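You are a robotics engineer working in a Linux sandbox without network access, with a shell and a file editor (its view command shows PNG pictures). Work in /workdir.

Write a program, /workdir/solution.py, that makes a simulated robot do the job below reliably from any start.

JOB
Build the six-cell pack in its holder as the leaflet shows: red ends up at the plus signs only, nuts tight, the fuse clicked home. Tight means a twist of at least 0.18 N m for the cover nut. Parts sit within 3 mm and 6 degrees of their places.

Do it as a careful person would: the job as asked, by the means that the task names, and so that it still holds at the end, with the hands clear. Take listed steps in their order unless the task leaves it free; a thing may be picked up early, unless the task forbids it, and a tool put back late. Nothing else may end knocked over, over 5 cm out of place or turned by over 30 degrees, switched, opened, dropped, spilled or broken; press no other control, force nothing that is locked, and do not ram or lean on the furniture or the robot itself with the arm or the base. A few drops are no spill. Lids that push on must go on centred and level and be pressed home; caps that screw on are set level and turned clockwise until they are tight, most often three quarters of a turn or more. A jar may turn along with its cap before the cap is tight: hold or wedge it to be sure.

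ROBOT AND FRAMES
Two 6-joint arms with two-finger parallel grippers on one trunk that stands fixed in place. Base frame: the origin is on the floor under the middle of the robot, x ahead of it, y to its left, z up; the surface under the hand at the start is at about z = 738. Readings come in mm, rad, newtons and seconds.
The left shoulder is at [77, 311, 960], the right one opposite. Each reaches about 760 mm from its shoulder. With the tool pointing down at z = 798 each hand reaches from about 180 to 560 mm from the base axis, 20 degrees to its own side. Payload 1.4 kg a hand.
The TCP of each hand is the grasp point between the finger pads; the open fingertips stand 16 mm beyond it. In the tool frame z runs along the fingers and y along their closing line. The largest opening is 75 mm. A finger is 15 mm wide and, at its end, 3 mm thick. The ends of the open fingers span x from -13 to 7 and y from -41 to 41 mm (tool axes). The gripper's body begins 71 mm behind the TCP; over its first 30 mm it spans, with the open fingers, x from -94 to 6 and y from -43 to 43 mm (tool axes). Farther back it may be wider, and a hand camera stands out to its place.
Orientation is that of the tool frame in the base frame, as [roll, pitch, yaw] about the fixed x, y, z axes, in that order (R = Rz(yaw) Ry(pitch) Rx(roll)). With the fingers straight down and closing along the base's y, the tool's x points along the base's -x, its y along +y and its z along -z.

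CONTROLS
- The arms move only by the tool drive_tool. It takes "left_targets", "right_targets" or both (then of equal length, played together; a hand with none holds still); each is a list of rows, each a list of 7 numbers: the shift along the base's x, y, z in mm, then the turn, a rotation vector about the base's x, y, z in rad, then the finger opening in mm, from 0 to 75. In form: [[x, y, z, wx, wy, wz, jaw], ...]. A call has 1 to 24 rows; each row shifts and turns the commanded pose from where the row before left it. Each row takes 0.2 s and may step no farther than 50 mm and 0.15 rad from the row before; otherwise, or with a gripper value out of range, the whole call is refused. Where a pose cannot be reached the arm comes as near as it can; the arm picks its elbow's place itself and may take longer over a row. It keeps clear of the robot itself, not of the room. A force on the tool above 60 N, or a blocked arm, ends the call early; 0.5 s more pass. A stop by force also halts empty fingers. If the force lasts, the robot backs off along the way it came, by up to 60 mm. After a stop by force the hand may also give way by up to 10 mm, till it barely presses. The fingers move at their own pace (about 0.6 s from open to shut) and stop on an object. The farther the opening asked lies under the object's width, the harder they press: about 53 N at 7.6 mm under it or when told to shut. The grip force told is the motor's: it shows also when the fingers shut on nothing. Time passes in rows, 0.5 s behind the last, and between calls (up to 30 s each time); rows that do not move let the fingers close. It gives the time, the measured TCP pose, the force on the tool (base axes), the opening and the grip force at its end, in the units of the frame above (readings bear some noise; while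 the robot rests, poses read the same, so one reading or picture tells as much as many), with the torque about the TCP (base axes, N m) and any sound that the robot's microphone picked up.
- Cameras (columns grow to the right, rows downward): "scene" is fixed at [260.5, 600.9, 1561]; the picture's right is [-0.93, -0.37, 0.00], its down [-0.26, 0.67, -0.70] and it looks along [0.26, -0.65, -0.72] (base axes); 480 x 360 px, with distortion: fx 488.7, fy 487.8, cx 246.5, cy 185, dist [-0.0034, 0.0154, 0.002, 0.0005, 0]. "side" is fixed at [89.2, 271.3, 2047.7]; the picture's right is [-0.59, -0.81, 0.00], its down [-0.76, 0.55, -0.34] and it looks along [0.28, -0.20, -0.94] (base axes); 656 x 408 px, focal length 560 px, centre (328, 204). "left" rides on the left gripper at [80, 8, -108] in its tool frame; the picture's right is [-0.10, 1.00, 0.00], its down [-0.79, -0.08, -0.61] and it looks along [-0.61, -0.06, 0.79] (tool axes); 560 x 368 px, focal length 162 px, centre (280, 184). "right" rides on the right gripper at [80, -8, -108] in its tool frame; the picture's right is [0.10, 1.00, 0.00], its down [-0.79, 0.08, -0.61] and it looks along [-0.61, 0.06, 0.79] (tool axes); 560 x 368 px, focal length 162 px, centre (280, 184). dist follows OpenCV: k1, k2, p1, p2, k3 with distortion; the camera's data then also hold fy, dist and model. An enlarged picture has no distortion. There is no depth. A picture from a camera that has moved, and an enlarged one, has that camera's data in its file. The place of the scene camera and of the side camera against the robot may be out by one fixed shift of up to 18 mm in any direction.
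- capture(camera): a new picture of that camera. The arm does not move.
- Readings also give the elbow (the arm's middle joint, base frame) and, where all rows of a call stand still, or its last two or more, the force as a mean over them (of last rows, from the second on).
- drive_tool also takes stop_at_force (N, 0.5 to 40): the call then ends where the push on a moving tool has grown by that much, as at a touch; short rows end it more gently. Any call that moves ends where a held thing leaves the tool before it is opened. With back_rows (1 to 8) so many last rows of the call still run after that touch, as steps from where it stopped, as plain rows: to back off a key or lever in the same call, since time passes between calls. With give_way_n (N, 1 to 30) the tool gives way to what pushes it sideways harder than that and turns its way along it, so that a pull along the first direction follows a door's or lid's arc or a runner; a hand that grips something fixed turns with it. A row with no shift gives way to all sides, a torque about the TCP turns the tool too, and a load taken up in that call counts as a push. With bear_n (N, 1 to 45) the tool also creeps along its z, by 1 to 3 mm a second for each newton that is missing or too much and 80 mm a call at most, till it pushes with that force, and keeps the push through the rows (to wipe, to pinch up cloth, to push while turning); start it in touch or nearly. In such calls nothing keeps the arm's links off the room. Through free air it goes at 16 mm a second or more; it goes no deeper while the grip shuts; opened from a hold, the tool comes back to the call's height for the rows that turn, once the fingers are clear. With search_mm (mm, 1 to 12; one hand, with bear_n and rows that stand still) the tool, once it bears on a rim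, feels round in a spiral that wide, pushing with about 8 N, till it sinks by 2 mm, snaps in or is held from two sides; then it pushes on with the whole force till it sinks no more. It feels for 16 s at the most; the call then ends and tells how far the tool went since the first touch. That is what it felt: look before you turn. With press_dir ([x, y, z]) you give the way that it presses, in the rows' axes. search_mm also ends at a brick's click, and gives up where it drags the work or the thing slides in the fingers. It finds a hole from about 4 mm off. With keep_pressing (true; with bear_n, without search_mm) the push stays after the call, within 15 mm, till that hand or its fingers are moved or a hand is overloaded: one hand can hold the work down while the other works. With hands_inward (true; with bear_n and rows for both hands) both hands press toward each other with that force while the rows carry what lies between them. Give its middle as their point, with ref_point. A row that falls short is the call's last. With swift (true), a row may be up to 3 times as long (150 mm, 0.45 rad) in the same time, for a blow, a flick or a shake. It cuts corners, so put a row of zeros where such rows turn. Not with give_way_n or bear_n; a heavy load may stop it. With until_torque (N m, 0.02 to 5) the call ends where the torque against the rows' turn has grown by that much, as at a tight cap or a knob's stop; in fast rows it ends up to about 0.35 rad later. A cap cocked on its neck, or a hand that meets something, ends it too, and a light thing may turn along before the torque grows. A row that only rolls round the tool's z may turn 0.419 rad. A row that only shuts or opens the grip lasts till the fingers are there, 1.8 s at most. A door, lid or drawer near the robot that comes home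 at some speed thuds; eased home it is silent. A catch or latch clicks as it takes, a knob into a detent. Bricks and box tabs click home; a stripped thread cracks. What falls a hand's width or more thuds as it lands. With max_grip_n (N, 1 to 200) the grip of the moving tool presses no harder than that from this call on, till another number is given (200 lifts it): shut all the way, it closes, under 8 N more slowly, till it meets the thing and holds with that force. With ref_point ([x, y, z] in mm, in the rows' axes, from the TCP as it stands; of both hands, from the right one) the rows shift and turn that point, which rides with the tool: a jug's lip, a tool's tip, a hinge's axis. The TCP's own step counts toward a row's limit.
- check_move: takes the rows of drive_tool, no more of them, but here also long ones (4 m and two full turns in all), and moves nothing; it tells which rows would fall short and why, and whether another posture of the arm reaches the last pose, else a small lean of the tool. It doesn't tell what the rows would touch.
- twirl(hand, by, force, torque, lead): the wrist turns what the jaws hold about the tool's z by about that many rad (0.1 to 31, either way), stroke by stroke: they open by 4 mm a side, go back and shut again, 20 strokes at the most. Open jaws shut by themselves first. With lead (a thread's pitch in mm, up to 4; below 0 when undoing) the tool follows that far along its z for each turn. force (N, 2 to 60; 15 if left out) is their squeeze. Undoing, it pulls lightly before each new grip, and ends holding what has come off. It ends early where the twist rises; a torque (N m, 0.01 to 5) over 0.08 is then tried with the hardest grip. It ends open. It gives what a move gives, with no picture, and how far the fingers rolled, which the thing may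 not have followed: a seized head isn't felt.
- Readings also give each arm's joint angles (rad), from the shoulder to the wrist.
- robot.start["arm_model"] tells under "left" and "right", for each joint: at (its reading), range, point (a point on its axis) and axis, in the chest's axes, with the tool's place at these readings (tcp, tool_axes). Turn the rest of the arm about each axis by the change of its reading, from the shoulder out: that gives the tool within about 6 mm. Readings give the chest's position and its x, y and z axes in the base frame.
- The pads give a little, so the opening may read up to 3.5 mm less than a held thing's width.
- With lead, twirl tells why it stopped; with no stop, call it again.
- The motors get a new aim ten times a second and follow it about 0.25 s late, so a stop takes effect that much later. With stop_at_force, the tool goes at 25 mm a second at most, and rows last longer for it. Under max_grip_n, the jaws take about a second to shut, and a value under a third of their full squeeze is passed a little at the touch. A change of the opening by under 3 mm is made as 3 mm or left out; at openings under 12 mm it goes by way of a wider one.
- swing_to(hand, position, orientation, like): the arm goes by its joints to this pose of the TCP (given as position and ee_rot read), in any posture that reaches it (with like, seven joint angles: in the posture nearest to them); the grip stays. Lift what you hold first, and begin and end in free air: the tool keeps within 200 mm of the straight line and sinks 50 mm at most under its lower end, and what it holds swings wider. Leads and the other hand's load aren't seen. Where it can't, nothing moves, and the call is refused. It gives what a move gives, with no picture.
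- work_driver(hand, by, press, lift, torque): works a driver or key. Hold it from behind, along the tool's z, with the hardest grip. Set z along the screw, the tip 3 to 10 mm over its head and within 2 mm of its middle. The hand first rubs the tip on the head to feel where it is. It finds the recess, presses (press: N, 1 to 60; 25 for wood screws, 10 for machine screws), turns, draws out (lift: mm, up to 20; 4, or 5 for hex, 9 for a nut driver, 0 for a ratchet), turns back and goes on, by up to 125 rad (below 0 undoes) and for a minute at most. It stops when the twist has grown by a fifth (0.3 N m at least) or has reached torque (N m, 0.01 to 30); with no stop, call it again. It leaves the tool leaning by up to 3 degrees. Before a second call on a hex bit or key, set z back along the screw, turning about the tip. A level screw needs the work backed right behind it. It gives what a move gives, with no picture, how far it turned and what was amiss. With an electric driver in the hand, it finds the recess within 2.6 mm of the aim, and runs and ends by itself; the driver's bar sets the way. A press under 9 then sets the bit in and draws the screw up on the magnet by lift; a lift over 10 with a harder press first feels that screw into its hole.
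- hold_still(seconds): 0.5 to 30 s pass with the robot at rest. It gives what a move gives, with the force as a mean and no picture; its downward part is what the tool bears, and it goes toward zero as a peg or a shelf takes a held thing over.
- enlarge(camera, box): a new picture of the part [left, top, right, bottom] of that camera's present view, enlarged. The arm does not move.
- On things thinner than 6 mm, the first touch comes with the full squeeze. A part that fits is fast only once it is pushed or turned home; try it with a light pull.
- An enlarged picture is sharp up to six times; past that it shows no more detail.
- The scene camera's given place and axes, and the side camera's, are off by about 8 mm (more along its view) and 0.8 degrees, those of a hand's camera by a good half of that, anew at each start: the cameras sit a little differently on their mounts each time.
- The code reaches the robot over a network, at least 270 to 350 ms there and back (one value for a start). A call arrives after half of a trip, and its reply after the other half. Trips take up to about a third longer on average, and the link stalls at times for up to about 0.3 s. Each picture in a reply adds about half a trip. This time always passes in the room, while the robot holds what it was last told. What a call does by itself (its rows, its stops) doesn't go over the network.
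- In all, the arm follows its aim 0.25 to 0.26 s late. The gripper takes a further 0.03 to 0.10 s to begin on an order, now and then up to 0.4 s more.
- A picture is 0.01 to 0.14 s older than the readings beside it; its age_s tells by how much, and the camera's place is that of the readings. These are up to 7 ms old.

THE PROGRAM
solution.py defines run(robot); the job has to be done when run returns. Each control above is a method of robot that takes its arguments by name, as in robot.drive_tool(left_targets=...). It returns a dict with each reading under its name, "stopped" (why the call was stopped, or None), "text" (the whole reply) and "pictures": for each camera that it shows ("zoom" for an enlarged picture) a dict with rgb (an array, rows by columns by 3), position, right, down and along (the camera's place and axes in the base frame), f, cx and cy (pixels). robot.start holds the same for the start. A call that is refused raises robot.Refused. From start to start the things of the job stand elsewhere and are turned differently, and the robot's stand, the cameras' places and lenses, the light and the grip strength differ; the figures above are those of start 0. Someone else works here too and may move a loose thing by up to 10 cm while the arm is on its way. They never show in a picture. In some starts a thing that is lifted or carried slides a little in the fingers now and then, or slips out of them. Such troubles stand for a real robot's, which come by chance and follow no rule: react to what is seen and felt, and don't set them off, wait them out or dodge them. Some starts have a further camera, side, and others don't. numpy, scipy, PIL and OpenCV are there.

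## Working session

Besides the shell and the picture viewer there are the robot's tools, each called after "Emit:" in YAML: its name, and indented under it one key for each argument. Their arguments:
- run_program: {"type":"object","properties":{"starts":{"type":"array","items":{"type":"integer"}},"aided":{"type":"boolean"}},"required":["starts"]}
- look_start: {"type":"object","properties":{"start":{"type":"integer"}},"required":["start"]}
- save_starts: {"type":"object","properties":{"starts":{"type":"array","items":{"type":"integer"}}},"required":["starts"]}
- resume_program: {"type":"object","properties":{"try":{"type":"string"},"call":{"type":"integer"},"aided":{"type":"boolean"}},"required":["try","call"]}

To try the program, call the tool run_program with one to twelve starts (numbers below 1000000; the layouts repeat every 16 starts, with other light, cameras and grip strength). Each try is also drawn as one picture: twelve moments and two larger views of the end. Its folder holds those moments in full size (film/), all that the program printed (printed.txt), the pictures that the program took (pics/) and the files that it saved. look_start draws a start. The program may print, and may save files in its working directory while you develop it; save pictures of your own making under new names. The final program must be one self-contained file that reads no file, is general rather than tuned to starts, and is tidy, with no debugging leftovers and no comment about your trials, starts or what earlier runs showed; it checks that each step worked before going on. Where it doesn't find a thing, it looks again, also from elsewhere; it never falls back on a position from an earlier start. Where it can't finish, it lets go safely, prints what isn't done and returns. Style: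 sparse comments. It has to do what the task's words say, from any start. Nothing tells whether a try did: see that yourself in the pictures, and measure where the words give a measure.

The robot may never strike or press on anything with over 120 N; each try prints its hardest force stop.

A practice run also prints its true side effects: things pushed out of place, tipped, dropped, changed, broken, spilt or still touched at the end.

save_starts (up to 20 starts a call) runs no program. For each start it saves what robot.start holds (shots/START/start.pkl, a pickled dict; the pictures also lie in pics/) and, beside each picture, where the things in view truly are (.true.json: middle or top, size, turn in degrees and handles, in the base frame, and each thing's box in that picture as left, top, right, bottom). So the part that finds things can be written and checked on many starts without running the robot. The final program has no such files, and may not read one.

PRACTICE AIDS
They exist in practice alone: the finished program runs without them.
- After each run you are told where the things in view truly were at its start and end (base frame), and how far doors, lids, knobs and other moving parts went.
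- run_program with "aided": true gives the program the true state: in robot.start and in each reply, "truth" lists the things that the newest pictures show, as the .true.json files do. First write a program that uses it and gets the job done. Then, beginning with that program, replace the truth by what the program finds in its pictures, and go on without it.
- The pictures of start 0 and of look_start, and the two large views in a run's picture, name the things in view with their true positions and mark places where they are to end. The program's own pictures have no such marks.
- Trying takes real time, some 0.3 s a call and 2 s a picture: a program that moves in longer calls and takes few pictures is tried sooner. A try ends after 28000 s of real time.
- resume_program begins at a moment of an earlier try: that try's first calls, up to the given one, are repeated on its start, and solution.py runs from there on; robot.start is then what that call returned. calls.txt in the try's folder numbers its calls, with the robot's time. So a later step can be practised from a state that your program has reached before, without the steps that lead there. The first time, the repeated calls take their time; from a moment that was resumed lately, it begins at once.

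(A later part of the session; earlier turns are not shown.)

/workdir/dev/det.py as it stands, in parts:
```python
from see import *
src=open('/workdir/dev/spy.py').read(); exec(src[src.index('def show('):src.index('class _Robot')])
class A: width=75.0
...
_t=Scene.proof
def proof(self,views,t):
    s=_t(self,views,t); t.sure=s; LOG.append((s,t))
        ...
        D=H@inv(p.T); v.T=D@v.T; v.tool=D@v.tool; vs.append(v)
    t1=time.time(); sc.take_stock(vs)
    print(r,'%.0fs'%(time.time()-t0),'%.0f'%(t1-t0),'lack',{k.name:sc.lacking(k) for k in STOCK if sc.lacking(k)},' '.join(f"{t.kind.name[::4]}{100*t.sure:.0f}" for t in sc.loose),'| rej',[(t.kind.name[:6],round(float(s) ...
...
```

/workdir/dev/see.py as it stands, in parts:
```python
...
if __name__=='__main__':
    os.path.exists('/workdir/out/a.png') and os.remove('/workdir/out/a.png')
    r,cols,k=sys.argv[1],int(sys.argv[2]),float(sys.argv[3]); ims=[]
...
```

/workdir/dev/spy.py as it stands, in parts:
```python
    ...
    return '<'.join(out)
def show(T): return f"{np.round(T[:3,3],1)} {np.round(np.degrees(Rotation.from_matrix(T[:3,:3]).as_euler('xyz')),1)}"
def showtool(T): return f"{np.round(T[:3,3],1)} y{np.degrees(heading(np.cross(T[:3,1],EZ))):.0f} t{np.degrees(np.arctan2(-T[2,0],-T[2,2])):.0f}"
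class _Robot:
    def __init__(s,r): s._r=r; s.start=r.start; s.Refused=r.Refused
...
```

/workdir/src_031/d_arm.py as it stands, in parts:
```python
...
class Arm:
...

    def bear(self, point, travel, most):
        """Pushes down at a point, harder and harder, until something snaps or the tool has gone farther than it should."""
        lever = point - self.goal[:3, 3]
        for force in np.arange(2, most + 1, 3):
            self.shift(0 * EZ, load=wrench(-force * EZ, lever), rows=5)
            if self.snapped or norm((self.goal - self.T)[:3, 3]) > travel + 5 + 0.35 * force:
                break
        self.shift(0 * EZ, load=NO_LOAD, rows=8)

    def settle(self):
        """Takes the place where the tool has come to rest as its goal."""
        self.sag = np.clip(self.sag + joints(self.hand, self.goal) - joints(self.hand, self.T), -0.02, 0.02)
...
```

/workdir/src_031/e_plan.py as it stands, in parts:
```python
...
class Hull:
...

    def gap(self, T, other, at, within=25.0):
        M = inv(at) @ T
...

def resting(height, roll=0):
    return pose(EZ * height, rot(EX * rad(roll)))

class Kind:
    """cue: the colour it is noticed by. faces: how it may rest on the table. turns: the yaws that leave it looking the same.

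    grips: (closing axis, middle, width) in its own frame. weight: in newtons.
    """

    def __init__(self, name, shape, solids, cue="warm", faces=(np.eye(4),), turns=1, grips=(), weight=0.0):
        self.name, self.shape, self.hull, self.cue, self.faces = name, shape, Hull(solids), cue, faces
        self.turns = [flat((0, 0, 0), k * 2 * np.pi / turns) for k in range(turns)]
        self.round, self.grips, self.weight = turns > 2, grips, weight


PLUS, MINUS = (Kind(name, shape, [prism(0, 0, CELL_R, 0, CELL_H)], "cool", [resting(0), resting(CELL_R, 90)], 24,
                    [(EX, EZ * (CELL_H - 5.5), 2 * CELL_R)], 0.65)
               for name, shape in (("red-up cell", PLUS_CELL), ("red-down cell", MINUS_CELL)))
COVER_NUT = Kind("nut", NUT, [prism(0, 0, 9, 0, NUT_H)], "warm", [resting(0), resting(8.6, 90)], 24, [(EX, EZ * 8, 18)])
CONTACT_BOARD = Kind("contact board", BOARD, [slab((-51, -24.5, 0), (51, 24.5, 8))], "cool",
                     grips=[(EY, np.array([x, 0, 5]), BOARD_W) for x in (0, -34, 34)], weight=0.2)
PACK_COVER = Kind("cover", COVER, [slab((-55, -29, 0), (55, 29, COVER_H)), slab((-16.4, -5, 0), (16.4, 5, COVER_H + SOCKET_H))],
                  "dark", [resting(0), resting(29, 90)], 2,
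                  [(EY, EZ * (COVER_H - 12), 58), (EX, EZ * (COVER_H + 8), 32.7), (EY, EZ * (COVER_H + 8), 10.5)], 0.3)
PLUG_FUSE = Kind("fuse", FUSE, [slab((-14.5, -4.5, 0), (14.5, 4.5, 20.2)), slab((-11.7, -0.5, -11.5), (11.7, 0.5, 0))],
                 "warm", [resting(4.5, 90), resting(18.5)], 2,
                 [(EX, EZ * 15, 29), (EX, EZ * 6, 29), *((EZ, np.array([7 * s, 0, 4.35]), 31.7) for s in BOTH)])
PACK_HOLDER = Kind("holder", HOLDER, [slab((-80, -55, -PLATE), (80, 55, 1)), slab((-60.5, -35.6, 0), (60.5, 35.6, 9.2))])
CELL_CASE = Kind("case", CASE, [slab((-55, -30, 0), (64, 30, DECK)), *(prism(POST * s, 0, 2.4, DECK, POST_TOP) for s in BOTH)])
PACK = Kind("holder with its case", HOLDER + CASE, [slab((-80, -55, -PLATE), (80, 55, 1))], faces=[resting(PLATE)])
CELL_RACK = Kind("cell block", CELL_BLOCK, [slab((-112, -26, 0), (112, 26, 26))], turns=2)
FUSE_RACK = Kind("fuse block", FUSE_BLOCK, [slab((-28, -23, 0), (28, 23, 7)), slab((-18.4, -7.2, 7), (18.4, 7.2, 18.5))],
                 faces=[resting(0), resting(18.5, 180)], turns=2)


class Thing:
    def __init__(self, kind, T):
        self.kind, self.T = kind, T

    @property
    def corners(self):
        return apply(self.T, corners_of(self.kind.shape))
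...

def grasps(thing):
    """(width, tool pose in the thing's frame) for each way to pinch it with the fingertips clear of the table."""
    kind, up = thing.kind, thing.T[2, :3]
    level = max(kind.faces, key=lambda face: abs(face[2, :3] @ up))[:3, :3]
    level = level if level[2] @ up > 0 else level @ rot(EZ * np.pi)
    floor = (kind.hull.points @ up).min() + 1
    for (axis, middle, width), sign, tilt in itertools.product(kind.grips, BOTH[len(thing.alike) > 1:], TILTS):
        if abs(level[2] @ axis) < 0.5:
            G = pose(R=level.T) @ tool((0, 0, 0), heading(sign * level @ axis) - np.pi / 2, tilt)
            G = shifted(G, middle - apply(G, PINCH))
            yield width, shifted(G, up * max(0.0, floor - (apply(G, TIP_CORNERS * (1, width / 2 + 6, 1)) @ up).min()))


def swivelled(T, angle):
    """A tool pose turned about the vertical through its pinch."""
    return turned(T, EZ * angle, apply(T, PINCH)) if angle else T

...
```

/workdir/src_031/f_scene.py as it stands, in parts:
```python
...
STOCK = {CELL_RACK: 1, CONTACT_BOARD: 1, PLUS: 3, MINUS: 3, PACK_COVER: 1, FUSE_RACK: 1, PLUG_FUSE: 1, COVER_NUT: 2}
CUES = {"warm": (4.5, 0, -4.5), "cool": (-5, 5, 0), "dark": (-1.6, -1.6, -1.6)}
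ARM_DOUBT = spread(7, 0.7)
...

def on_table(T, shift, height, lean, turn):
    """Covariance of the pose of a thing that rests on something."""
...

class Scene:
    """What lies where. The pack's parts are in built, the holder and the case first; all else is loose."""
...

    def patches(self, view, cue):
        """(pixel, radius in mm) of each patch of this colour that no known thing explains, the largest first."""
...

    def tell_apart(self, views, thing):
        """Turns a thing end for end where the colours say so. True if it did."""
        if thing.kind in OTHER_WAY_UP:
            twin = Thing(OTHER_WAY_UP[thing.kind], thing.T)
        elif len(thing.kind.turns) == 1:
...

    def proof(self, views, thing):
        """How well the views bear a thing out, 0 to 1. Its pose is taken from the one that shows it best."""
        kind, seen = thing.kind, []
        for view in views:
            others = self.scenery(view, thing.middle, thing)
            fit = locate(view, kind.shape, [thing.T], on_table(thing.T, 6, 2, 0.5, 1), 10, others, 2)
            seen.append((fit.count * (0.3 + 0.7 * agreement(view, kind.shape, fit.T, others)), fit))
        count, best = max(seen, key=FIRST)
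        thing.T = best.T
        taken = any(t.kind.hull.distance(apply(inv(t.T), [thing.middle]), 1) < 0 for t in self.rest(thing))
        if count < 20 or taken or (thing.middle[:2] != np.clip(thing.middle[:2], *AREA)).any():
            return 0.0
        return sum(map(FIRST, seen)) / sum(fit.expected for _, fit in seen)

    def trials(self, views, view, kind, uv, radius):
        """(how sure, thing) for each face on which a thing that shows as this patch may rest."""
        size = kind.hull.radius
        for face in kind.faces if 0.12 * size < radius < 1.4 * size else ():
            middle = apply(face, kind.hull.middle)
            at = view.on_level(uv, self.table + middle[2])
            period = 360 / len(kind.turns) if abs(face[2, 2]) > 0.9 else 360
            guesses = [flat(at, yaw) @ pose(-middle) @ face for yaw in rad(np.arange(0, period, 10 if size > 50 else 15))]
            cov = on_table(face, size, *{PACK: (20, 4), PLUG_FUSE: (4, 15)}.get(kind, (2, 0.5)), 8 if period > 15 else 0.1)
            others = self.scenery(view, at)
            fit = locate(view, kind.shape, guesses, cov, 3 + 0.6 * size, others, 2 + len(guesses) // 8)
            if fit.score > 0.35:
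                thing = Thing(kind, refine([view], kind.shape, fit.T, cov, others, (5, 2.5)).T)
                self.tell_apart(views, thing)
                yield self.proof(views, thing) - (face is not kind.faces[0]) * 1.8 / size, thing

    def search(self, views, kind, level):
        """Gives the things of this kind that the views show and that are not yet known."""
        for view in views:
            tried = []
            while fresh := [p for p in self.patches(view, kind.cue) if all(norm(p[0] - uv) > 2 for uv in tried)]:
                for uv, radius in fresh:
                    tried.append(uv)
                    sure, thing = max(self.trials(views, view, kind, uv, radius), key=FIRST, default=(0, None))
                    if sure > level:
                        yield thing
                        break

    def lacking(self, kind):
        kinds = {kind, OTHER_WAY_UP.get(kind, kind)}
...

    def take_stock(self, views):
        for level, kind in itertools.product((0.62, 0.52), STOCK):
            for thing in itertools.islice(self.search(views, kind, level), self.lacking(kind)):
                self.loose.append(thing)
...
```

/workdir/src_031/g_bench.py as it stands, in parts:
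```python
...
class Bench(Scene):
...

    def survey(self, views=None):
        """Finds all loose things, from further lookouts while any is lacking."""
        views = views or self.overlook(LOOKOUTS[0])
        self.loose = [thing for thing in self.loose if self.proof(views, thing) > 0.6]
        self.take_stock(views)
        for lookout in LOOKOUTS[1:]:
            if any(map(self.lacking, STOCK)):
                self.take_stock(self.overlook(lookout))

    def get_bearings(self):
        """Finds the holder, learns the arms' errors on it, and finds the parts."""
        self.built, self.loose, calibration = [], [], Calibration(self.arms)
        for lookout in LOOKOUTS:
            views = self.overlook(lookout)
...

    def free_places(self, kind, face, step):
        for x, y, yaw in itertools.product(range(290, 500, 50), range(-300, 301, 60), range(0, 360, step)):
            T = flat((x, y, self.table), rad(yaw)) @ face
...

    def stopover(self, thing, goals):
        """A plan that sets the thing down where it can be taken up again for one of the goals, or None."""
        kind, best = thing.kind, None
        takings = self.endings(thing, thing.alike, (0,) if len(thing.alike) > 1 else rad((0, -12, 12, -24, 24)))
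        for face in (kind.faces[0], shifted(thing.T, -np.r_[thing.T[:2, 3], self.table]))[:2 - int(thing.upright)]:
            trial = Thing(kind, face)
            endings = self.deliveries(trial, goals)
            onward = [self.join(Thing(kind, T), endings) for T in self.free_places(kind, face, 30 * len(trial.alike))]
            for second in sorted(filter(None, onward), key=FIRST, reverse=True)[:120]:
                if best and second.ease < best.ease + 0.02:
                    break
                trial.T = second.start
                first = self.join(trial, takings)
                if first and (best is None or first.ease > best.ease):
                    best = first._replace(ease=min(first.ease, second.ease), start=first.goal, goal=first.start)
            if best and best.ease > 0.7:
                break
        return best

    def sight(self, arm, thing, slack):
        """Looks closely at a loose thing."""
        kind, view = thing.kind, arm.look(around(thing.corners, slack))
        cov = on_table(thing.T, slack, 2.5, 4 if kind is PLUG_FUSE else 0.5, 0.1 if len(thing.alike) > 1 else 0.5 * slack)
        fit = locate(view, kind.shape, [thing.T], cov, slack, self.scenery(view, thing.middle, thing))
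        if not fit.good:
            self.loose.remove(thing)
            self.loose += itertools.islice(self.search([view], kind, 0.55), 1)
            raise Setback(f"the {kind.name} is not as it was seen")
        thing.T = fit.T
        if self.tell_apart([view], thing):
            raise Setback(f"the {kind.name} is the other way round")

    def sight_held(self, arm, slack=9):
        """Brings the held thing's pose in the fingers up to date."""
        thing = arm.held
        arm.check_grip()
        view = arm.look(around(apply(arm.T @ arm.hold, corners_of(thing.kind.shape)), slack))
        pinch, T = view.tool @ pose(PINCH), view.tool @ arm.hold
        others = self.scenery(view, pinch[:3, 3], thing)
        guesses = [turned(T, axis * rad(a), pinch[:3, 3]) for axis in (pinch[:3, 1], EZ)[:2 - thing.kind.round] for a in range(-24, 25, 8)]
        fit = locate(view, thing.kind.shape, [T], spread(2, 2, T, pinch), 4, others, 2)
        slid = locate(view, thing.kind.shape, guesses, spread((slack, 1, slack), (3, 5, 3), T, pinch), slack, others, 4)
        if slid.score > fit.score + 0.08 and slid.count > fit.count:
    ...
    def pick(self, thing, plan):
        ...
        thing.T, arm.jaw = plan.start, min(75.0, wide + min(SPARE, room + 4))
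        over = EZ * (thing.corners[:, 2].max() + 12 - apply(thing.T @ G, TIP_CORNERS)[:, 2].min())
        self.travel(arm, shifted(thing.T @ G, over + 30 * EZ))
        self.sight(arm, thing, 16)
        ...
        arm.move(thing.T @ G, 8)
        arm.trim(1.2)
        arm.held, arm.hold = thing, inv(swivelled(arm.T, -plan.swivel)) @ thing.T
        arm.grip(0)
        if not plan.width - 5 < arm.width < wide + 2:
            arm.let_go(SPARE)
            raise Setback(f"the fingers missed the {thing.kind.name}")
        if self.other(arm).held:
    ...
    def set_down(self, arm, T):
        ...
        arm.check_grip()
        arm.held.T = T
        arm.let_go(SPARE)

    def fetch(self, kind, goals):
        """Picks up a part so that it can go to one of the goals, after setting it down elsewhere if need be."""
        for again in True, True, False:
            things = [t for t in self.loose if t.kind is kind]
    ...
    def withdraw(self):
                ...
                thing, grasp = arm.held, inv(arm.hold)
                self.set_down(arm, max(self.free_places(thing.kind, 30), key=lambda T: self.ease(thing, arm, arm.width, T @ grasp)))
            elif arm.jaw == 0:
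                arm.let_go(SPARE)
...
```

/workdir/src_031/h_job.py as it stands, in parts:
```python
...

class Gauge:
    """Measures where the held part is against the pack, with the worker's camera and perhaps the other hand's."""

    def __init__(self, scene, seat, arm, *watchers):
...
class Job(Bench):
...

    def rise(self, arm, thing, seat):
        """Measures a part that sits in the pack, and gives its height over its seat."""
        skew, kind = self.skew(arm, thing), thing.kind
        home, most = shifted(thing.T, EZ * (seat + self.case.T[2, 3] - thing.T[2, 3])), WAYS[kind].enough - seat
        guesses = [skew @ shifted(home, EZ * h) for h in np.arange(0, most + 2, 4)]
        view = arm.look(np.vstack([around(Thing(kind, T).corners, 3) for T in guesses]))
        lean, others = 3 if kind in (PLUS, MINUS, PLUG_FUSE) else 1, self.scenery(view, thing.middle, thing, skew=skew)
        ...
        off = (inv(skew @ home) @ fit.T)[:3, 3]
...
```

```bash
cd /workdir/dev && python - <<'E'
from ed import ed
ed('e',
('def resting(','class Kind'),'''def resting(height, roll=0, pitch=0):
    return pose(EZ * height, rot(rad((roll, pitch, 0))))


''',
('class Kind','class Thing'),'''class Kind:
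    """cues: the colour it is noticed by, and those to try if it has fallen. faces: how it may rest, the usual two first.

    turns: the yaws that leave it looking the same. grips: (closing axis, middle, width) in its own frame. weight: in newtons.
    """

    def __init__(self, name, shape, solids, cues=("warm",), faces=(np.eye(4),), turns=1, grips=(), weight=0.0):
        self.name, self.shape, self.hull, self.cues, self.faces = name, shape, Hull(solids), cues, faces
        self.turns = [flat((0, 0, 0), k * 2 * np.pi / turns) for k in range(turns)]
        self.round, self.grips, self.weight = turns > 2, grips, weight


PLUS, MINUS = (Kind(name, shape, [prism(0, 0, CELL_R, 0, CELL_H)], ("cool", "cool"), [resting(0), resting(CELL_R, 90)], 24,
                    [(EX, (0, 0, CELL_H - 5.5), 2 * CELL_R)], 0.65)
               for name, shape in (("red-up cell", PLUS_CELL), ("red-down cell", MINUS_CELL)))
COVER_NUT = Kind("nut", NUT, [prism(0, 0, 9, 0, NUT_H)], ("red", "red"), [resting(0), resting(8.6, 90)], 24, [(EX, (0, 0, 8), 18)])
CONTACT_BOARD = Kind("contact board", BOARD, [slab((-51, -24.5, 0), (51, 24.5, 8))], ("cool", "cool", "light"),
                     [resting(0), resting(8.2, 180), resting(49, 0, 72)], 1,
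                     [(EY, (x, 0, 5), BOARD_W) for x in (0, -34, 34)], 0.2)
PACK_COVER = Kind("cover", COVER, [slab((-55, -29, 0), (55, 29, COVER_H)), slab((-16.4, -5, 0), (16.4, 5, COVER_H + SOCKET_H))],
                  ("dark", "blue"), [resting(0), resting(29, 90), resting(55, 0, 90), resting(61.5, 153)], 2,
                  [(EY, (0, 0, COVER_H - 12), 58), *((EY, (32 * s, 0, 27), 58) for s in BOTH),
                   (EX, (0, 0, COVER_H + 10), 32.7), (EY, (0, 0, COVER_H + 10), 10.5)], 0.3)
PLUG_FUSE = Kind("fuse", FUSE, [slab((-14.5, -4.5, 0), (14.5, 4.5, 20.2)), slab((-11.7, -0.5, -11.5), (11.7, 0.5, 0))],
                 ("red", "red"), [resting(4.5, 90), resting(18.5), resting(14.5, 0, 90), resting(20.2, 180)], 2,
                 [(EX, (0, 0, 15), 29), (EX, (0, 0, 6), 29), *((EZ, (7 * s, 0, 4.35), 31.7) for s in BOTH)])
PACK_HOLDER = Kind("holder", HOLDER, [slab((-80, -55, -PLATE), (80, 55, 1)), slab((-60.5, -35.6, 0), (60.5, 35.6, 9.2))])
CELL_CASE = Kind("case", CASE, [slab((-55, -30, 0), (64, 30, DECK)), *(prism(POST * s, 0, 2.4, DECK, POST_TOP) for s in BOTH)])
PACK = Kind("holder with its case", HOLDER + CASE, [slab((-80, -55, -PLATE), (80, 55, 1))], faces=[resting(PLATE)])
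CELL_RACK = Kind("cell block", CELL_BLOCK, [slab((-112, -26, 0), (112, 26, 26))], turns=2)
FUSE_RACK = Kind("fuse block", FUSE_BLOCK, [slab((-28, -23, 0), (28, 23, 7)), slab((-18.4, -7.2, 7), (18.4, 7.2, 18.5))],
                 faces=[resting(0), resting(18.5, 180)], turns=2)


''',
'''class Thing:
    def __init__(self, kind, T):
        self.kind, self.T = kind, T
''','''class Thing:
    """fallen: it may lie on other things, or lean on them."""

    def __init__(self, kind, T, fallen=False):
        self.kind, self.T, self.fallen = kind, T, fallen
''',
('def grasps(','def swivelled'),'''def grasps(thing):
    """(width, tool pose in the thing's frame) for each way to pinch it with the fingertips clear of the table."""
    kind, up = thing.kind, thing.T[2, :3]
    level = max((face[:3, :3] * (s, s, 1) for face in kind.faces for s in BOTH), key=lambda R: R[2] @ up)
    floor = (kind.hull.points @ up).min() + 1
    for (axis, middle, width), sign, tilt in itertools.product(kind.grips, BOTH[len(thing.alike) > 1:], TILTS):
        if abs(level[2] @ axis) < 0.5:
            across = sign * axis
            down = unit(across * (level[2] @ across) - level[2])
            G = pose(middle, np.c_[np.cross(across, down), across, down] @ rot(-EY * tilt)) @ pose(-PINCH)
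            G = shifted(G, up * max(0.0, floor - (apply(G, TIP_CORNERS * (1, width / 2 + 6, 1)) @ up).min()))
            if min(finger_hull(round(width + 4)).gap(G, kind.hull) + 0.5, WRIST.gap(G, kind.hull) - 3) > 0:
                yield width, G


''',
'def gap(self, T, other, at, within=25.0):','def gap(self, T, other, at=np.eye(4), within=25.0):',
)
ed('f',
'CUES = {"warm": (4.5, 0, -4.5), "cool": (-5, 5, 0), "dark": (-1.6, -1.6, -1.6)}',
'''CUES = {"warm": (4.5, 0, -4.5), "red": (2.2, -1.5, -0.7), "cool": (-5, 5, 0), "blue": (-11, 0, 11),
        "dark": (-1.6, -1.6, -1.6), "light": (1.1, 1.1, 1.1)}''',
('    def patches(','    def tell_apart'),'''    def patches(self, view, cue, fallen):
        """(pixel, radius in mm, height of what it lies on) for each patch of this colour that no known thing explains."""
        mask = (view.shades @ np.float32(CUES[cue]) > 1).astype(np.uint8)
        for shape, T in [(fingers(view.arm.width), view.tool), *((t.kind.shape, t.T) for t in self.rest())]:
            for solid in shape:
                corners = apply(T, solid.corners)
                unlike = fallen and (tone(solid.paint) - tone(PAINT["table"])) @ CUES[cue] < 0.8
                if apply(inv(view.T), corners)[:, 2].min() > 10 and not unlike:
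                    outline = cv2.convexHull(np.int32(view.project(corners).round()))
                    cv2.polylines(cv2.fillConvexPoly(mask, outline, 0), [outline], True, 0, 7)
        _, _, stats, middles = cv2.connectedComponentsWithStats(cv2.morphologyEx(mask, cv2.MORPH_OPEN, np.ones((3, 3))))
        found, eye = [], view.T[:3, 3]
        for uv, area in zip(middles[1:], stats[1:, 4]):
            place, ray = view.on_level(uv, self.table + 15), view.rays([uv])
            if (place[:2] > AREA[0] - 40).all() and (place[:2] < AREA[1] + 40).all():
                behind = [eye[2] + ray[0, 2] * cast(t.kind.shape, t.T, eye, ray)[0][0] for t in self.rest() if fallen]
                radius = np.sqrt(area / np.pi) * apply(inv(view.T), place)[2] / view.f[0]
                found += [(uv, radius, ground) for ground in {self.table, max([self.table, *behind])}]
        return sorted(found, key=lambda patch: -patch[1])

''',
'twin = Thing(OTHER_WAY_UP[thing.kind], thing.T)','twin = Thing(OTHER_WAY_UP[thing.kind], thing.T)',
('    def proof(','    def lacking'),'''    def proof(self, views, thing):
        """How well the views bear a thing out, 0 to 1. Its pose is taken from the one that shows it best."""
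        kind, seen = thing.kind, []
        for view in views:
            others = self.scenery(view, thing.middle, thing)
            fit = locate(view, kind.shape, [thing.T], on_table(thing.T, 6, 2, 0.5, 1, thing.fallen), 10, others, 2)
            seen.append((fit.count * (0.3 + 0.7 * agreement(view, kind.shape, fit.T, others)), fit))
        count, best = max(seen, key=FIRST)
        thing.T = best.T
        if count < 20 or any(clash(thing, t) for t in self.rest(thing)) or (thing.middle[:2] != np.clip(thing.middle[:2], *AREA)).any():
            return 0.0
        return sum(map(FIRST, seen)) / sum(fit.expected for _, fit in seen)

    def trials(self, views, view, kind, fallen, uv, radius, ground):
        """(how sure, thing) for each face on which a thing that shows as this patch may rest."""
        size = kind.hull.radius
        leans = rad([(0, 0, 0), (22, 0, 0), (-22, 0, 0), (0, 22, 0), (0, -22, 0)])[:5 if fallen and 25 < size < 60 else 1]
        for face in kind.faces[:None if fallen else 2] if 0.12 * size < radius < 1.4 * size else ():
            middle = apply(face, kind.hull.middle)
            at = view.on_level(uv, ground + middle[2])
            period = 360 / len(kind.turns) if abs(face[2, 2]) > 0.9 else 360
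            guesses = [flat(at, yaw) @ pose(R=rot(lean)) @ pose(-middle) @ face
                       for yaw in rad(np.arange(0, period, 10 if size > 50 else 15)) for lean in leans]
            height, lean = {PACK: (20, 4), PLUG_FUSE: (4, 15)}.get(kind, (2, 0.5))
            cov, others = on_table(face, size, height, lean, 8 if period > 15 else 0.1, fallen), self.scenery(view, at)
            fit = locate(view, kind.shape, guesses, cov, 3 + 0.6 * size, others, 2 + len(guesses) // 8)
            if fit.score > 0.35:
                thing = Thing(kind, refine([view], kind.shape, fit.T, cov, others, (5, 2.5)).T, fallen)
                self.tell_apart(views, thing)
                yield self.proof(views, thing) - (face is not kind.faces[0]) * 1.8 / size, thing

    def search(self, views, kind, level, fallen=False):
        """Gives the things of this kind that the views show and that are not yet known."""
        for cue, view in itertools.product(kind.cues[1:] if fallen else kind.cues[:1], views):
            tried = []
            while fresh := [p for p in self.patches(view, cue, fallen) if all(norm(p[0] - uv) > 2 for uv in tried)]:
                for uv, group in itertools.groupby(fresh, lambda patch: tuple(patch[0])):
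                    tried.append(uv)
                    sure, thing = max((trial for patch in group for trial in self.trials(views, view, kind, fallen, *patch)),
                                      key=FIRST, default=(0, None))
                    if sure > level:
                        yield thing
                        break

''',
('def on_table(','class Scene'),'''def on_table(T, shift, height, lean, turn, fallen):
    """Covariance of the pose of a thing that rests on something."""
    return spread((shift, shift, height + 6 * fallen), (lean + 8 * fallen, lean + 8 * fallen, turn), T, flat(T[:3, 3]))


def clash(thing, other):
    """Whether two things would take up the same room. The blocks have holes for things to stand in."""
    if {thing.kind, other.kind} & {CELL_RACK, FUSE_RACK}:
        return other.kind.hull.distance(apply(inv(other.T), [thing.middle]), 1) < 0
    return thing.kind.hull.gap(thing.T, other.kind.hull, other.T) < -8 or norm(thing.middle - other.middle) < 10


''',
'''    def take_stock(self, views):
        for level, kind in itertools.product((0.62, 0.52), STOCK):
            for thing in itertools.islice(self.search(views, kind, level), self.lacking(kind)):''',
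'''    def take_stock(self, views, level, fallen=False):
        for kind in STOCK:
            for thing in itertools.islice(self.search(views, kind, level, fallen), self.lacking(kind)):''',
)
ed('g',
('    def survey(','    def get_bearings'),'''    def survey(self, views=None):
        """Finds all loose things, from further lookouts while any is lacking, and then with less and less to go by."""
        seen = [views or self.overlook(LOOKOUTS[0])]
        self.loose = [thing for thing in self.loose if self.proof(seen[0], thing) > 0.6]
        self.take_stock(seen[0], 0.62)
        for lookout in LOOKOUTS[1:]:
            if any(map(self.lacking, STOCK)):
                seen.insert(0, self.overlook(lookout))
                self.take_stock(seen[0], 0.62)
        for (level, fallen), views in itertools.product(((0.62, True), (0.52, False), (0.5, True)), seen):
            self.take_stock(views, level, fallen)

''',
('    def stopover(','    def sight_held'),'''    def stopover(self, thing, goals):
        """A plan that sets the thing down where it can be taken up again for one of the goals, or None."""
        kind, best = thing.kind, None
        takings = self.endings(thing, thing.alike, (0,) if len(thing.alike) > 1 else rad((0, -12, 12, -24, 24)))
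        lying = max(kind.faces, key=lambda face: abs(face[2, :2]) @ abs(thing.T[2, :2]) + face[2, 2] * thing.T[2, 2])
        for face in (kind.faces[0], lying)[lying is kind.faces[0]:]:
            trial = Thing(kind, face)
            endings = self.deliveries(trial, goals)
            onward = [self.join(Thing(kind, T), endings) for T in self.free_places(kind, face)]
            for second in sorted(filter(None, onward), key=FIRST, reverse=True)[:120]:
                if best and second.ease < best.ease + 0.02:
                    break
                trial.T = second.start
                first = self.join(trial, takings)
                if first and (best is None or first.ease > best.ease):
                    best = first._replace(ease=min(first.ease, second.ease))
            if best and best.ease > 0.7:
                break
        best = best or self.righting(thing, takings, lying)
        return best and best._replace(start=best.goal, goal=best.start)

    def righting(self, thing, takings, lying):
        """The grasp and the handy place with which an overturned thing comes part of the way up, or at least nearer."""
        for face in [*(face for face in thing.kind.faces if face[2, 2] > lying[2, 2]), lying]:
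            plans = [self.join(Thing(thing.kind, T), takings) for T in self.free_places(thing.kind, face)
                     if norm(T[:2, 3] - (390, 0)) < 135]
            if any(plans):
                return max(filter(None, plans), key=FIRST)._replace(ease=0.01)
        return None

    def sight(self, arm, thing, slack):
        """Looks closely at a loose thing."""
        kind, view = thing.kind, arm.look(around(thing.corners, slack))
        cov = on_table(thing.T, slack, 2.5, 4 if kind is PLUG_FUSE else 0.5, 0.1 if len(thing.alike) > 1 else 0.5 * slack, thing.fallen)
        fit = locate(view, kind.shape, [thing.T], cov, slack, self.scenery(view, thing.middle, thing))
        if not fit.good:
            self.loose.remove(thing)
            self.loose += itertools.islice(self.search([view], kind, 0.55), 1)
            raise Setback(f"the {kind.name} is not as it was seen")
        thing.T = fit.T
        if self.tell_apart([view], thing):
            raise Setback(f"the {kind.name} is the other way round")

''',
'''    def free_places(self, kind, face, step):
        for x, y, yaw in itertools.product(range(290, 500, 50), range(-300, 301, 60), range(0, 360, step)):''',
'''    def free_places(self, kind, face):
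        yaws = range(0, 360, 30 * len(Thing(kind, face).alike))
        for x, y, yaw in itertools.product(range(290, 500, 50), range(-300, 301, 60), yaws):''',
'spread((slack, 1, slack), (3, 5, 3), T, pinch)','spread((slack, 4, slack), (3, 5, 3), T, pinch)',
'''        over = EZ * (thing.corners[:, 2].max() + 12 - apply(thing.T @ G, TIP_CORNERS)[:, 2].min())
''','''        across = (thing.T @ G)[:3, 1]
        over = (EZ - across * across[2]) * (thing.corners[:, 2].max() + 12 - apply(thing.T @ G, TIP_CORNERS)[:, 2].min())
''',
'''        arm.trim(1.2)
        arm.held, arm.hold = thing, inv(swivelled(arm.T, -plan.swivel)) @ thing.T
        arm.grip(0)
        if not plan.width - 5 < arm.width < wide + 2:''','''        arm.trim(1.2)
        if thing.kind is PLUG_FUSE:
            arm.shift(-3 * EZ)
        arm.held, arm.hold = thing, inv(swivelled(arm.T, -plan.swivel)) @ thing.T
        arm.grip(0)
        if not 0.55 * plan.width < arm.width < wide + 2:''',
'''        arm.held.T = T
        arm.let_go(SPARE)''','''        arm.held.T, arm.held.fallen = T, False
        arm.let_go(SPARE)''',
'for again in True, True, False:','for again in True, True, True, False:',
'''                self.set_down(arm, max(self.free_places(thing.kind, 30), key=lambda T: self.ease(thing, arm, arm.width, T @ grasp)))
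''','''                places = ((self.ease(thing, arm, arm.width, T @ grasp) / 3**rank, T)
                          for rank, face in enumerate(thing.kind.faces) for T in self.free_places(thing.kind, face))
                self.set_down(arm, max(places, key=FIRST)[1])
''',
)
ed('h',
('    def rise(','    def feed('),'''    def rise(self, arm, thing, seat):
        """Measures a part that sits in the pack, and gives its height over its seat."""
        skew, kind = self.skew(arm, thing), thing.kind
        home, most = flat((*thing.T[:2, 3], seat + self.case.T[2, 3]), heading(thing.T[:3, 0])), WAYS[kind].enough - seat
        guesses = [skew @ home @ resting(h, 0, cocked) for h in np.arange(0, most + 2, 4)
                   for cocked in ((0, -10, 10) if kind is PLUG_FUSE else (0,))]
        view = arm.look(np.vstack([around(Thing(kind, T).corners, 3) for T in guesses]))
        lean, others = 3 if kind in (PLUS, MINUS, PLUG_FUSE) else 1, self.scenery(view, thing.middle, thing, skew=skew)
        fit = locate(view, kind.shape, guesses, spread((0.5, 0.5, 4), (lean, lean, 0.5)), 5, others, 6)
        off = (inv(skew @ home) @ fit.T)[:3, 3]
        if not fit.good or norm(off[:2]) > 3 or not -2.5 < off[2] < most + 3 or agreement(view, kind.shape, fit.T, others) < 0.5:
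            raise Setback(f"the {kind.name} is not in its place")
        thing.T = inv(skew) @ fit.T if kind in (PLUS, MINUS, CONTACT_BOARD) else shifted(home, off[2] * EZ)
        return off[2]

''',
('    def plug(','    def watchers'),'''    def plug(self, arm, point, travel, most):
        """Pushes the gripped fuse, at a point in the tool's frame, on into its socket. False if it stays where it is."""
        start = arm.T[2, 3]
        arm.shift(EZ * (start - travel - arm.goal[2, 3]), 4)
        arm.bear(apply(arm.goal, point), travel, most)
        return arm.snapped or arm.T[2, 3] < start - travel + 6.5

''',
'''            if self.feed(gauge, way, aside) and (kind is not PLUG_FUSE or self.plug(gauge)):
                break''','''            fed = self.feed(gauge, way, aside)
            if fed and (kind is not PLUG_FUSE or self.plug(arm, arm.hold[:3, 3], gauge.pose[2, 3] - FUSE_SEAT, 17)):
                break''',
('    def hover(','    def stroke'),'''    def hover(self, part):
        """Brings a hand over a part in the pack. Gives the arm and the pose at which it would touch or grip its top."""
        def touching(yaw, tilt):
            return tool((*part.middle[:2], part.corners[:, 2].max()), yaw, tilt) @ pose(-push.point)

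        push, square = PUSHES[part.kind is PLUG_FUSE], wrap(heading(self.case.T[:3, 1]), np.pi)
        _, arm, yaw, tilt = max(((min(0.8, self.ease(part, arm, push.jaw, touching(square + yaw, tilt))) - tilt - 0.2 * abs(yaw),
                                  arm, square + yaw, tilt)
                                 for arm in self.arms for yaw in push.yaws for tilt in TILTS[TILTS > 0.1]), key=FIRST)
        arm.jaw = max(arm.jaw, push.jaw + SPARE)
        self.travel(arm, shifted(touching(yaw, tilt), (51 - push.point[2]) * EZ))
        return arm, functools.partial(touching, yaw, tilt)

    def press(self, part, seat):
        """Presses a part down; the fuse is gripped, so that it stays straight until it snaps in. Gives the arm."""
        arm, touching = self.hover(part)
        travel, push = self.rise(arm, part, seat), PUSHES[part.kind is PLUG_FUSE]
        arm.jaw, over = push.jaw, (24 - push.point[2]) * EZ
        arm.move(shifted(self.skew(arm) @ touching(), over), 5)
        arm.trim(1.2)
        arm.shift(-over, 3)
        if push.jaw:
            arm.trim(1.2)
            arm.grip(0)
            self.plug(arm, push.point, travel, push.most)
            arm.grip(push.jaw)
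        else:
            arm.bear(apply(arm.goal, push.point), travel, push.most)
        arm.shift(over + 27 * EZ, 8)
        arm.grip(50)
        return arm

''',
'''

class Gauge:''','''
# To press with shut fingers, and with a grip: their opening, the point of the tool that comes to the part's top,
# the yaws that will do, and the greatest force.
Push = collections.namedtuple("Push", "jaw point yaws most")
PUSHES = Push(0.0, np.array([5.5, 0, 16]), rad(np.arange(-60, 61, 15)), 26), Push(29 + SPARE, PINCH - 5 * EZ, [0], 44)


class Gauge:''',
)
ed('d',
('    def bear(','    def settle'),'''    def bear(self, point, travel, most):
        """Pushes down at a point, harder and harder, until something snaps or the tool has gone farther than it should."""
        lever = point - self.goal[:3, 3]
        with contextlib.suppress(Stopped):
            for force in np.arange(2, most + 1, 3):
                self.shift(0 * EZ, load=wrench(-force * EZ, lever), rows=5)
                if self.snapped or norm((self.goal - self.T)[:3, 3]) > travel + 5 + 0.35 * force:
                    break
        self.shift(0 * EZ, load=NO_LOAD, rows=8)

''')
E
sed -i 's/t1=time.time(); sc.take_stock(vs)/t1=time.time(); sc.take_stock(vs,0.62)/' det.py
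python - <<'E'
import sys; sys.path.insert(0,'/workdir/dev')
from lib import *
for k in STOCK: print(k.name,round(k.hull.radius,1))
for k in PLUS,COVER_NUT,CONTACT_BOARD,PACK_COVER,PLUG_FUSE:
    for f in k.faces:
        t=time.time(); g=list(grasps(Thing(k,f)))
        print(k.name,f[2],len(g),collections.Counter(w for w,_ in g),'%.2f'%(time.time()-t))
E
```

```text
cell block 115.7
contact board 56.7
red-up cell 36.7
red-down cell 36.7
cover 68.7
fuse block 36.9
fuse 21.9
nut 11.0
red-up cell [0. 0. 1. 0.] 22 Counter({21.0: 22}) 0.01
red-up cell [ 0.   1.   0.  10.5] 44 Counter({21.0: 44}) 0.02
nut [0. 0. 1. 0.] 22 Counter({18: 22}) 0.01
nut [0.  1.  0.  8.6] 44 Counter({18: 44}) 0.01
contact board [0. 0. 1. 0.] 132 Counter({49.0: 132}) 0.06
contact board [ 0.   0.  -1.   8.2] 132 Counter({49.0: 132}) 0.05
contact board [-0.95  0.    0.31 49.  ] 108 Counter({49.0: 108}) 0.05
cover [0. 0. 1. 0.] 208 Counter({58: 120, 32.7: 44, 10.5: 44}) 0.11
cover [ 0.  1.  0. 29.] 16 Counter({32.7: 16}) 0.02
cover [-1.  0.  0. 55.] 94 Counter({58: 79, 10.5: 15}) 0.09
cover [ 0.    0.45 -0.89 61.5 ] 104 Counter({58: 104}) 0.12
fuse [0.  1.  0.  4.5] 176 Counter({29: 88, 31.7: 88}) 0.06
fuse [ 0.   0.   1.  18.5] 88 Counter({29: 88}) 0.03
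fuse [-1.   0.   0.  14.5] 88 Counter({31.7: 88}) 0.03
fuse [ 0.   0.  -1.  20.2] 88 Counter({29: 88}) 0.03
```

```bash
cd /workdir/dev && python - <<'E'
from ed import ed
ed('e','[resting(0), resting(8.2, 180), resting(49, 0, 72)], 1,','[resting(0), resting(8.2, 180), *(resting(49, 0, 72 * s) for s in BOTH)], 1,')
ed('f','fallen and 25 < size < 60','fallen and size > 25')
ed('g','''        lying = max(kind.faces, key=lambda face: abs(face[2, :2]) @ abs(thing.T[2, :2]) + face[2, 2] * thing.T[2, 2])
''','''        if len(kind.turns) == 2 and not thing.upright:
            takings += [plan._replace(grasp=kind.turns[1] @ plan.grasp, goal=plan.goal @ kind.turns[1]) for plan in takings]
        lying = max(kind.faces, key=lambda face: face[2, :3] @ thing.T[2, :3])
''')
E
cat > det2.py <<'E'
"""det2.py RUN.START state drop-kind n1,n2 [n3,n4..] : thorough search offline"""
from see import *
src=open('/workdir/dev/spy.py').read(); exec(src[src.index('def show('):src.index('class _Robot')])
K={k.name:k for k in list(globals().values()) if isinstance(k,Kind)}
r=sys.argv[1]; d=load(f'{run_dir(r)}/state{sys.argv[2]}.pkl'); ims=[]
_t=Scene.proof
def proof(self,views,t):
    s=_t(self,views,t); t.sure=s
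    if s>0.3: print('      ',t.kind.name,round(s,2),show(t.T),t.middle.round())
    return s
Scene.proof=proof
for pair in sys.argv[4:]:
    sc=Scene(); sc.table=d['table']; sc.built,sc.loose=([Thing(K[k],T) for k,T in d[key]] for key in('built','loose'))
    sc.loose=[t for t in sc.loose if t.kind.name not in sys.argv[3].split(',')]; n=len(sc.loose)
    vs=[get(r,int(x)) for x in pair.split(',')]
    for level,fallen in (0.62,False),(0.62,True):
        t=time.time(); sc.take_stock(vs,level,fallen); print(pair,level,fallen,'%.0fs'%(time.time()-t),[t.kind.name for t in sc.loose[n:]])
    for v in vs: ims.append(cv2.resize(overlay(v,[(t.kind.shape,t.T) for t in sc.loose[n:]],1)[::-1,::-1],None,fx=.5,fy=.5,interpolation=cv2.INTER_AREA))
cv2.imwrite('/workdir/out/a.png',np.vstack([np.hstack(ims[i:i+2]) for i in range(0,len(ims),2)]))
E
(python det2.py 031.3 0 cover 69,75 83,89 97,103 > /tmp/o1 2>&1 &  python det2.py 031.14 1 "fuse,contact board" 148,154 162,168 > /tmp/o2 2>&1; wait; cat /tmp/o1 /tmp/o2); python tr.py 031.14 "in fuse" | tail -2;  python tr.py 031.14 board | tail -3
```

```text
       cover 0.38 [ 741.  -164.6  761.4] [ 89.9  -0.1 -95.4] [ 712. -162.  761.]
       cover 0.36 [634.1  37.6 761.7] [90.   0.2 84.2] [663.  35. 762.]
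       cover 0.3 [613.   50.3 731.6] [-0.   0.1 85.3] [613.  50. 761.]
       cover 0.43 [ 646.9 -137.1  760.3] [90.1 -0.2 86. ] [ 676. -139.  760.]
       cover 0.36 [ 599.  -298.4  762.3] [ 89.6   0.  -93. ] [ 570. -297.  762.]
69,75 0.62 False 6s []
       cover 0.38 [ 588.2 -248.8  771.3] [ 94.2  22.4 -79.9] [ 559. -253.  769.]
       cover 0.4 [ 579.4 -252.2  784.8] [ -90.3   71.4 -104.1] [ 608. -259.  785.]
       cover 0.73 [ 612.2 -295.2  789.9] [153.1  -0.4 -93.8] [ 599. -294.  764.]
69,75 0.62 True 4s ['cover']
83,89 0.62 False 11s []
       cover 0.31 [ 582.7 -235.1  711.7] [ 16.4   2.4 123.8] [ 589. -230.  740.]
       cover 0.43 [ 607.8 -270.3  759.6] [120.3   0.2 -95.5] [ 583. -268.  745.]
       cover 0.37 [ 623.1 -264.8  780.4] [  76.9   66.1 -151.3] [ 604. -243.  783.]
       cover 0.37 [ 557.4 -248.4  789.7] [155.5   0.3  47. ] [ 566. -257.  763.]
       cover 0.37 [ 585.4 -293.6  719.6] [-17.2  -4.8  93.5] [ 577. -296.  747.]
       cover 0.59 [ 559.8 -293.6  778.7] [117.9   2.9  86.3] [ 585. -296.  765.]
       cover 0.41 [ 610.4 -313.   783.9] [120.7  71.2 157.5] [ 633. -295.  779.]
       cover 0.53 [ 564.2 -320.8  786. ] [156.8 -15.4  98. ] [ 575. -312.  760.]
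83,89 0.62 True 8s []
       cover 0.31 [ 587.7 -247.4  760.4] [ 90.    0.4 -92.7] [ 559. -246.  760.]
       cover 0.3 [655.8  66.  732.2] [  0.7  -0.6 173.2] [656.  66. 761.]
       cover 0.31 [640.   53.5 760. ] [ 90.1  -0.3 -94.8] [611.  56. 760.]
       cover 0.33 [ 741.8 -157.2  760.7] [ 90.   -0.3 -94.6] [ 713. -155.  761.]
97,103 0.62 False 7s []
       cover 0.43 [ 606.7 -282.4  769. ] [115.7   1.8 -91.6] [ 580. -281.  756.]
       cover 0.32 [ 612.  -272.1  811.1] [-100.9   72.  -125.2] [ 638. -284.  809.]
       cover 0.45 [ 595.9 -272.5  807.4] [155.2  -0.  -91.1] [ 584. -272.  781.]
       cover 0.31 [ 596.4 -303.7  724.5] [-26.2   4.9  76.7] [ 584. -299.  751.]
       cover 0.45 [ 561.2 -298.2  752. ] [97.   4.5 82.6] [ 590. -302.  748.]
       cover 0.45 [ 686.2 -312.6  752.4] [176.7  66.7 178.4] [ 713. -312.  741.]
       cover 0.45 [ 567.5 -293.5  786.5] [152.8   3.   78. ] [ 580. -298.  761.]
97,103 0.62 True 8s []
       contact board 0.83 [287.1  97.4 746.3] [   0.4    0.2 -147.5] [287.  97. 750.]
       contact board 0.68 [287.1  97.5 752.1] [-179.8    0.  -147.6] [287.  97. 748.]
       fuse 0.51 [358.6 175.9 764.1] [-2.1 -0.1 91.1] [358. 176. 768.]
       fuse 0.42 [357.  152.3 761.8] [-1.8 -1.4 87.2] [357. 152. 766.]
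148,154 0.62 False 1s ['contact board']
       fuse 0.45 [379.6 166.2 738.4] [  53.3  -23.6 -100.4] [376. 168. 741.]
       fuse 0.86 [368.7 172.1 740.7] [-0.5 -1.1 91.8] [369. 172. 745.]
       fuse 0.58 [366.7 179.4 751.2] [170.8  80.   85.9] [367. 175. 750.]
       fuse 0.92 [366.5 176.9 759.7] [179.5  -0.9  90.6] [367. 177. 755.]
148,154 0.62 True 1s ['contact board', 'fuse']
       contact board 0.81 [283.4  98.7 742.5] [  -0.2    0.  -147.6] [283.  99. 746.]
       contact board 0.49 [284.5  87.  748.5] [-179.9    0.2   32.4] [285.  87. 745.]
       fuse 0.34 [358.7 189.5 763.1] [-0.7  2.8 93.9] [359. 190. 767.]
162,168 0.62 False 2s ['contact board']
       fuse 0.77 [362.6 171.2 739.3] [ 0.5 -0.4 91.8] [363. 171. 744.]
       fuse 0.66 [362.7 161.2 748. ] [-18.6  77.7  71.8] [363. 165. 749.]
       fuse 0.83 [363.4 168.6 756.6] [-179.4   -0.3   91.5] [363. 169. 752.]
162,168 0.62 True 1s ['contact board', 'fuse']
132 plug-in fuse (390, 164, 759) 143 89
133 plug-in fuse (379, 164, 759) 180 89
1 contact board (355, 135, 747) 0 -143
129 contact board (355, 134, 747) 0 -143
131 contact board (298, 90, 747) 0 -149
```

```bash
cd /workdir/dev && python - <<'E'
from ed import ed
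ed('f','''                yield self.proof(views, thing) - (face is not kind.faces[0]) * 1.8 / size, thing''',
'''                sure, sunk = self.proof(views, thing), max(0, self.table - 4 - thing.corners[:, 2].min())
                yield sure - (face is not kind.faces[0]) * 1.8 / size - 0.02 * sunk * fallen, thing''')
E
cat plan.py allplan.py
```

```text
"""plan.py RUN.START step... : dry run of the planner on a saved state"""
from see import *
KINDS={k.name:k for k in list(globals().values()) if isinstance(k,Kind)}
def showtool(T): return f"{np.round(T[:3,3]).astype(int)} y{np.degrees(heading(np.cross(T[:3,1],EZ))):.0f} t{np.degrees(np.arctan2(-T[2,0],-T[2,2])):.0f}"
def sp(p): return p and f"{p.arm.hand} {p.ease:.2f} w{p.width}{' RELAY'*bool(p.then)} sw{np.degrees(p.swivel):.0f} x{apply(p.grasp,PINCH)[0]:.0f} {showtool(p.start@p.grasp)} -> {showtool(p.goal@p.grasp)}"
def state(r,n):
    d=load(f'{run_dir(r)}/state{n}.pkl') if '.' in r else dict(load('/workdir/dev/layouts.pkl')[int(r)],arms=[])
    class R: start=load('/workdir/shots/0/start.pkl')
    j=Job(R); j.table=d['table']; j.built,j.loose=([Thing(KINDS[k],T) for k,T in d[key]] for key in('built','loose'))
    for a,x in zip(j.arms,d['arms']): a.__dict__.update(x)
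    return j
def dry(j,n,quiet=False):
    kind,(x,y,z)=LEAFLET[n]; got=[]
    def pick(t,p): got.append(t); quiet or print('  ',n,t.kind.name,sp(p)); p.arm.held=t; p.arm.hold=inv(p.grasp)
    def down(a,T): a.held.T=T
    j.pick,j.set_down,j.travel=pick,down,lambda *a:0
    p=j.fetch(kind,[j.case.T@pose((x,y,FUSE_SEAT if kind is PLUG_FUSE else WAYS[kind].stop))@S for S in kind.turns]); t=got[-1]; j.loose.remove(t); j.built.append(t); t.T=j.case.T@pose((x,y,z)); return p,len(got)
if __name__=='__main__':
    for n in map(int,sys.argv[2:]): t=time.time(); dry(state(sys.argv[1],n),n); print(f'{time.time()-t:.1f}s')
from plan import *
for s in sys.argv[1:]:
    j=state(s,0); out=''; t=time.time()
    for n in range(11):
        try: p,k=dry(j,n,True); out+=f" {p.arm.hand[0]}{p.ease:.1f}/{showtool(p.goal@p.grasp).split('t')[1]}{'*'*(k-1)}"
        except Setback as e: out+=f' FAIL{n}'; break
    print(s,out,f'{time.time()-t:.0f}s',flush=True)
```

```bash
cd /workdir/dev && python - <<'E'
from ed import ed
ed('e','[resting(0), resting(8.2, 180), *(resting(49, 0, 72 * s) for s in BOTH)], 1,','[resting(0), *(resting(49, 0, 72 * s) for s in BOTH), resting(8.2, 180)], 1,',
'how it may rest, the usual two first.','how it may rest, the likeliest first.')
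E
cat > chain.py <<'E'
"""chain.py : planner on overturned things"""
from plan import *
cases=[(7,3,(590,-295),-94),(7,3,(420,-200),20),(7,1,(450,-250),60),(7,1,(560,-220),90),(7,2,(450,-250),0),(6,3,(420,-200),30),(6,3,(560,-220),90),(10,3,(380,-164),90),(10,2,(480,-164),30),(8,1,(450,-200),30),(8,1,(560,-200),100)]
for n,f,xy,yaw in cases[int(sys.argv[1])::2]:
    j=state('030.2',n); kind=LEAFLET[n][0]; ts=[t for t in j.loose if t.kind is kind]
    for t in ts[1:]: j.loose.remove(t)
    ts[0].T=flat((*xy,j.table),rad(yaw))@kind.faces[f]; print(kind.name,f,xy,yaw); t=time.time()
    try: dry(j,n)
    except Setback as e: print('   FAIL',e)
    print(f'   {time.time()-t:.0f}s',flush=True)
E
(python chain.py 0 >/tmp/o1 2>&1 & python chain.py 1 >/tmp/o2 2>&1; wait; cat /tmp/o1 /tmp/o2)
```

```text
cover 3 (590, -295) -94
   FAIL no hand can take the cover as it lies
   3s
cover 1 (450, -250) 60
   7 cover right 1.07 w32.7 sw0 x0 [ 505 -282  776] y-30 t-5 -> [494  24 841] y-6 t85
   0s
cover 2 (450, -250) 0
   7 cover right 1.62 w58 sw0 x0 [ 488 -250  800] y0 t20 -> [ 290 -262  800] y90 t20
   7 cover right 1.62 w58 sw0 x-32 [ 290 -269  833] y90 t-35 -> [498 -16 808] y84 t55
   5s
contact board 3 (560, -220) 90
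   6 contact board right 0.01 w49.0 sw24 x34 [ 560 -180  755] y-90 t35 -> [301 -78 822] y-60 t-73
   6 contact board right 1.53 w49.0 sw0 x0 [288 -57 797] y120 t-5 -> [501  16 828] y84 t67
   3s
fuse 2 (480, -164) 30
   10 fuse right 0.01 w31.7 sw0 x4 [ 482 -158  756] y-60 t20 -> [ 384 -118  756] y30 t20
   10 fuse right 0.01 w31.7 sw0 x4 [ 384 -119  756] y30 t25 -> [284  58 756] y60 t25
   10 fuse right 0.01 w31.7 sw0 x4 [284  58 756] y60 t25 -> [ 384 -119  756] y30 t25
   FAIL no hand can take the fuse as it lies
   53s
nut 1 (560, -200) 100
   8 nut right 1.43 w18 sw0 x0 [ 561 -200  755] y10 t40 -> [341 180 755] y-0 t40
   8 nut left 1.43 w18 sw0 x0 [349 180 756] y-0 t-15 -> [489 -20 845] y-21 t75
   8s
cover 3 (420, -200) 20
   7 cover right 0.01 w58 sw0 x0 [ 419 -218  769] y20 t40 -> [259 -43 800] y-30 t-50
   7 cover right 1.62 w58 sw0 x0 [253 -39 802] y-30 t-10 -> [ 290 -258  802] y-90 t-10
   7 cover right 1.62 w58 sw0 x-32 [ 290 -269  833] y90 t-35 -> [498 -16 808] y84 t55
   11s
cover 1 (560, -220) 90
   FAIL no hand can take the cover as it lies
   3s
contact board 3 (420, -200) 30
   6 contact board right 0.01 w49.0 sw0 x-34 [ 385 -220  755] y30 t40 -> [300 -78 823] y-60 t-68
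   6 contact board left 1.51 w49.0 sw0 x0 [284 -50 794] y-60 t40 -> [502  27 834] y84 t-32
   6s
fuse 3 (380, -164) 90
   10 fuse right 0.01 w29 sw0 x0 [ 376 -164  756] y-0 t20 -> [288  56 756] y60 t20
   10 fuse right 0.01 w29 sw0 x0 [288  56 756] y60 t25 -> [ 386 -122  756] y30 t25
   10 fuse right 0.01 w29 sw0 x0 [ 386 -122  756] y30 t25 -> [288  56 756] y60 t25
   FAIL no hand can take the fuse as it lies
   104s
nut 1 (450, -200) 30
   8 nut right 1.41 w18 sw0 x0 [ 454 -207  756] y-60 t-10 -> [491 -29 845] y39 t80
   1s
```

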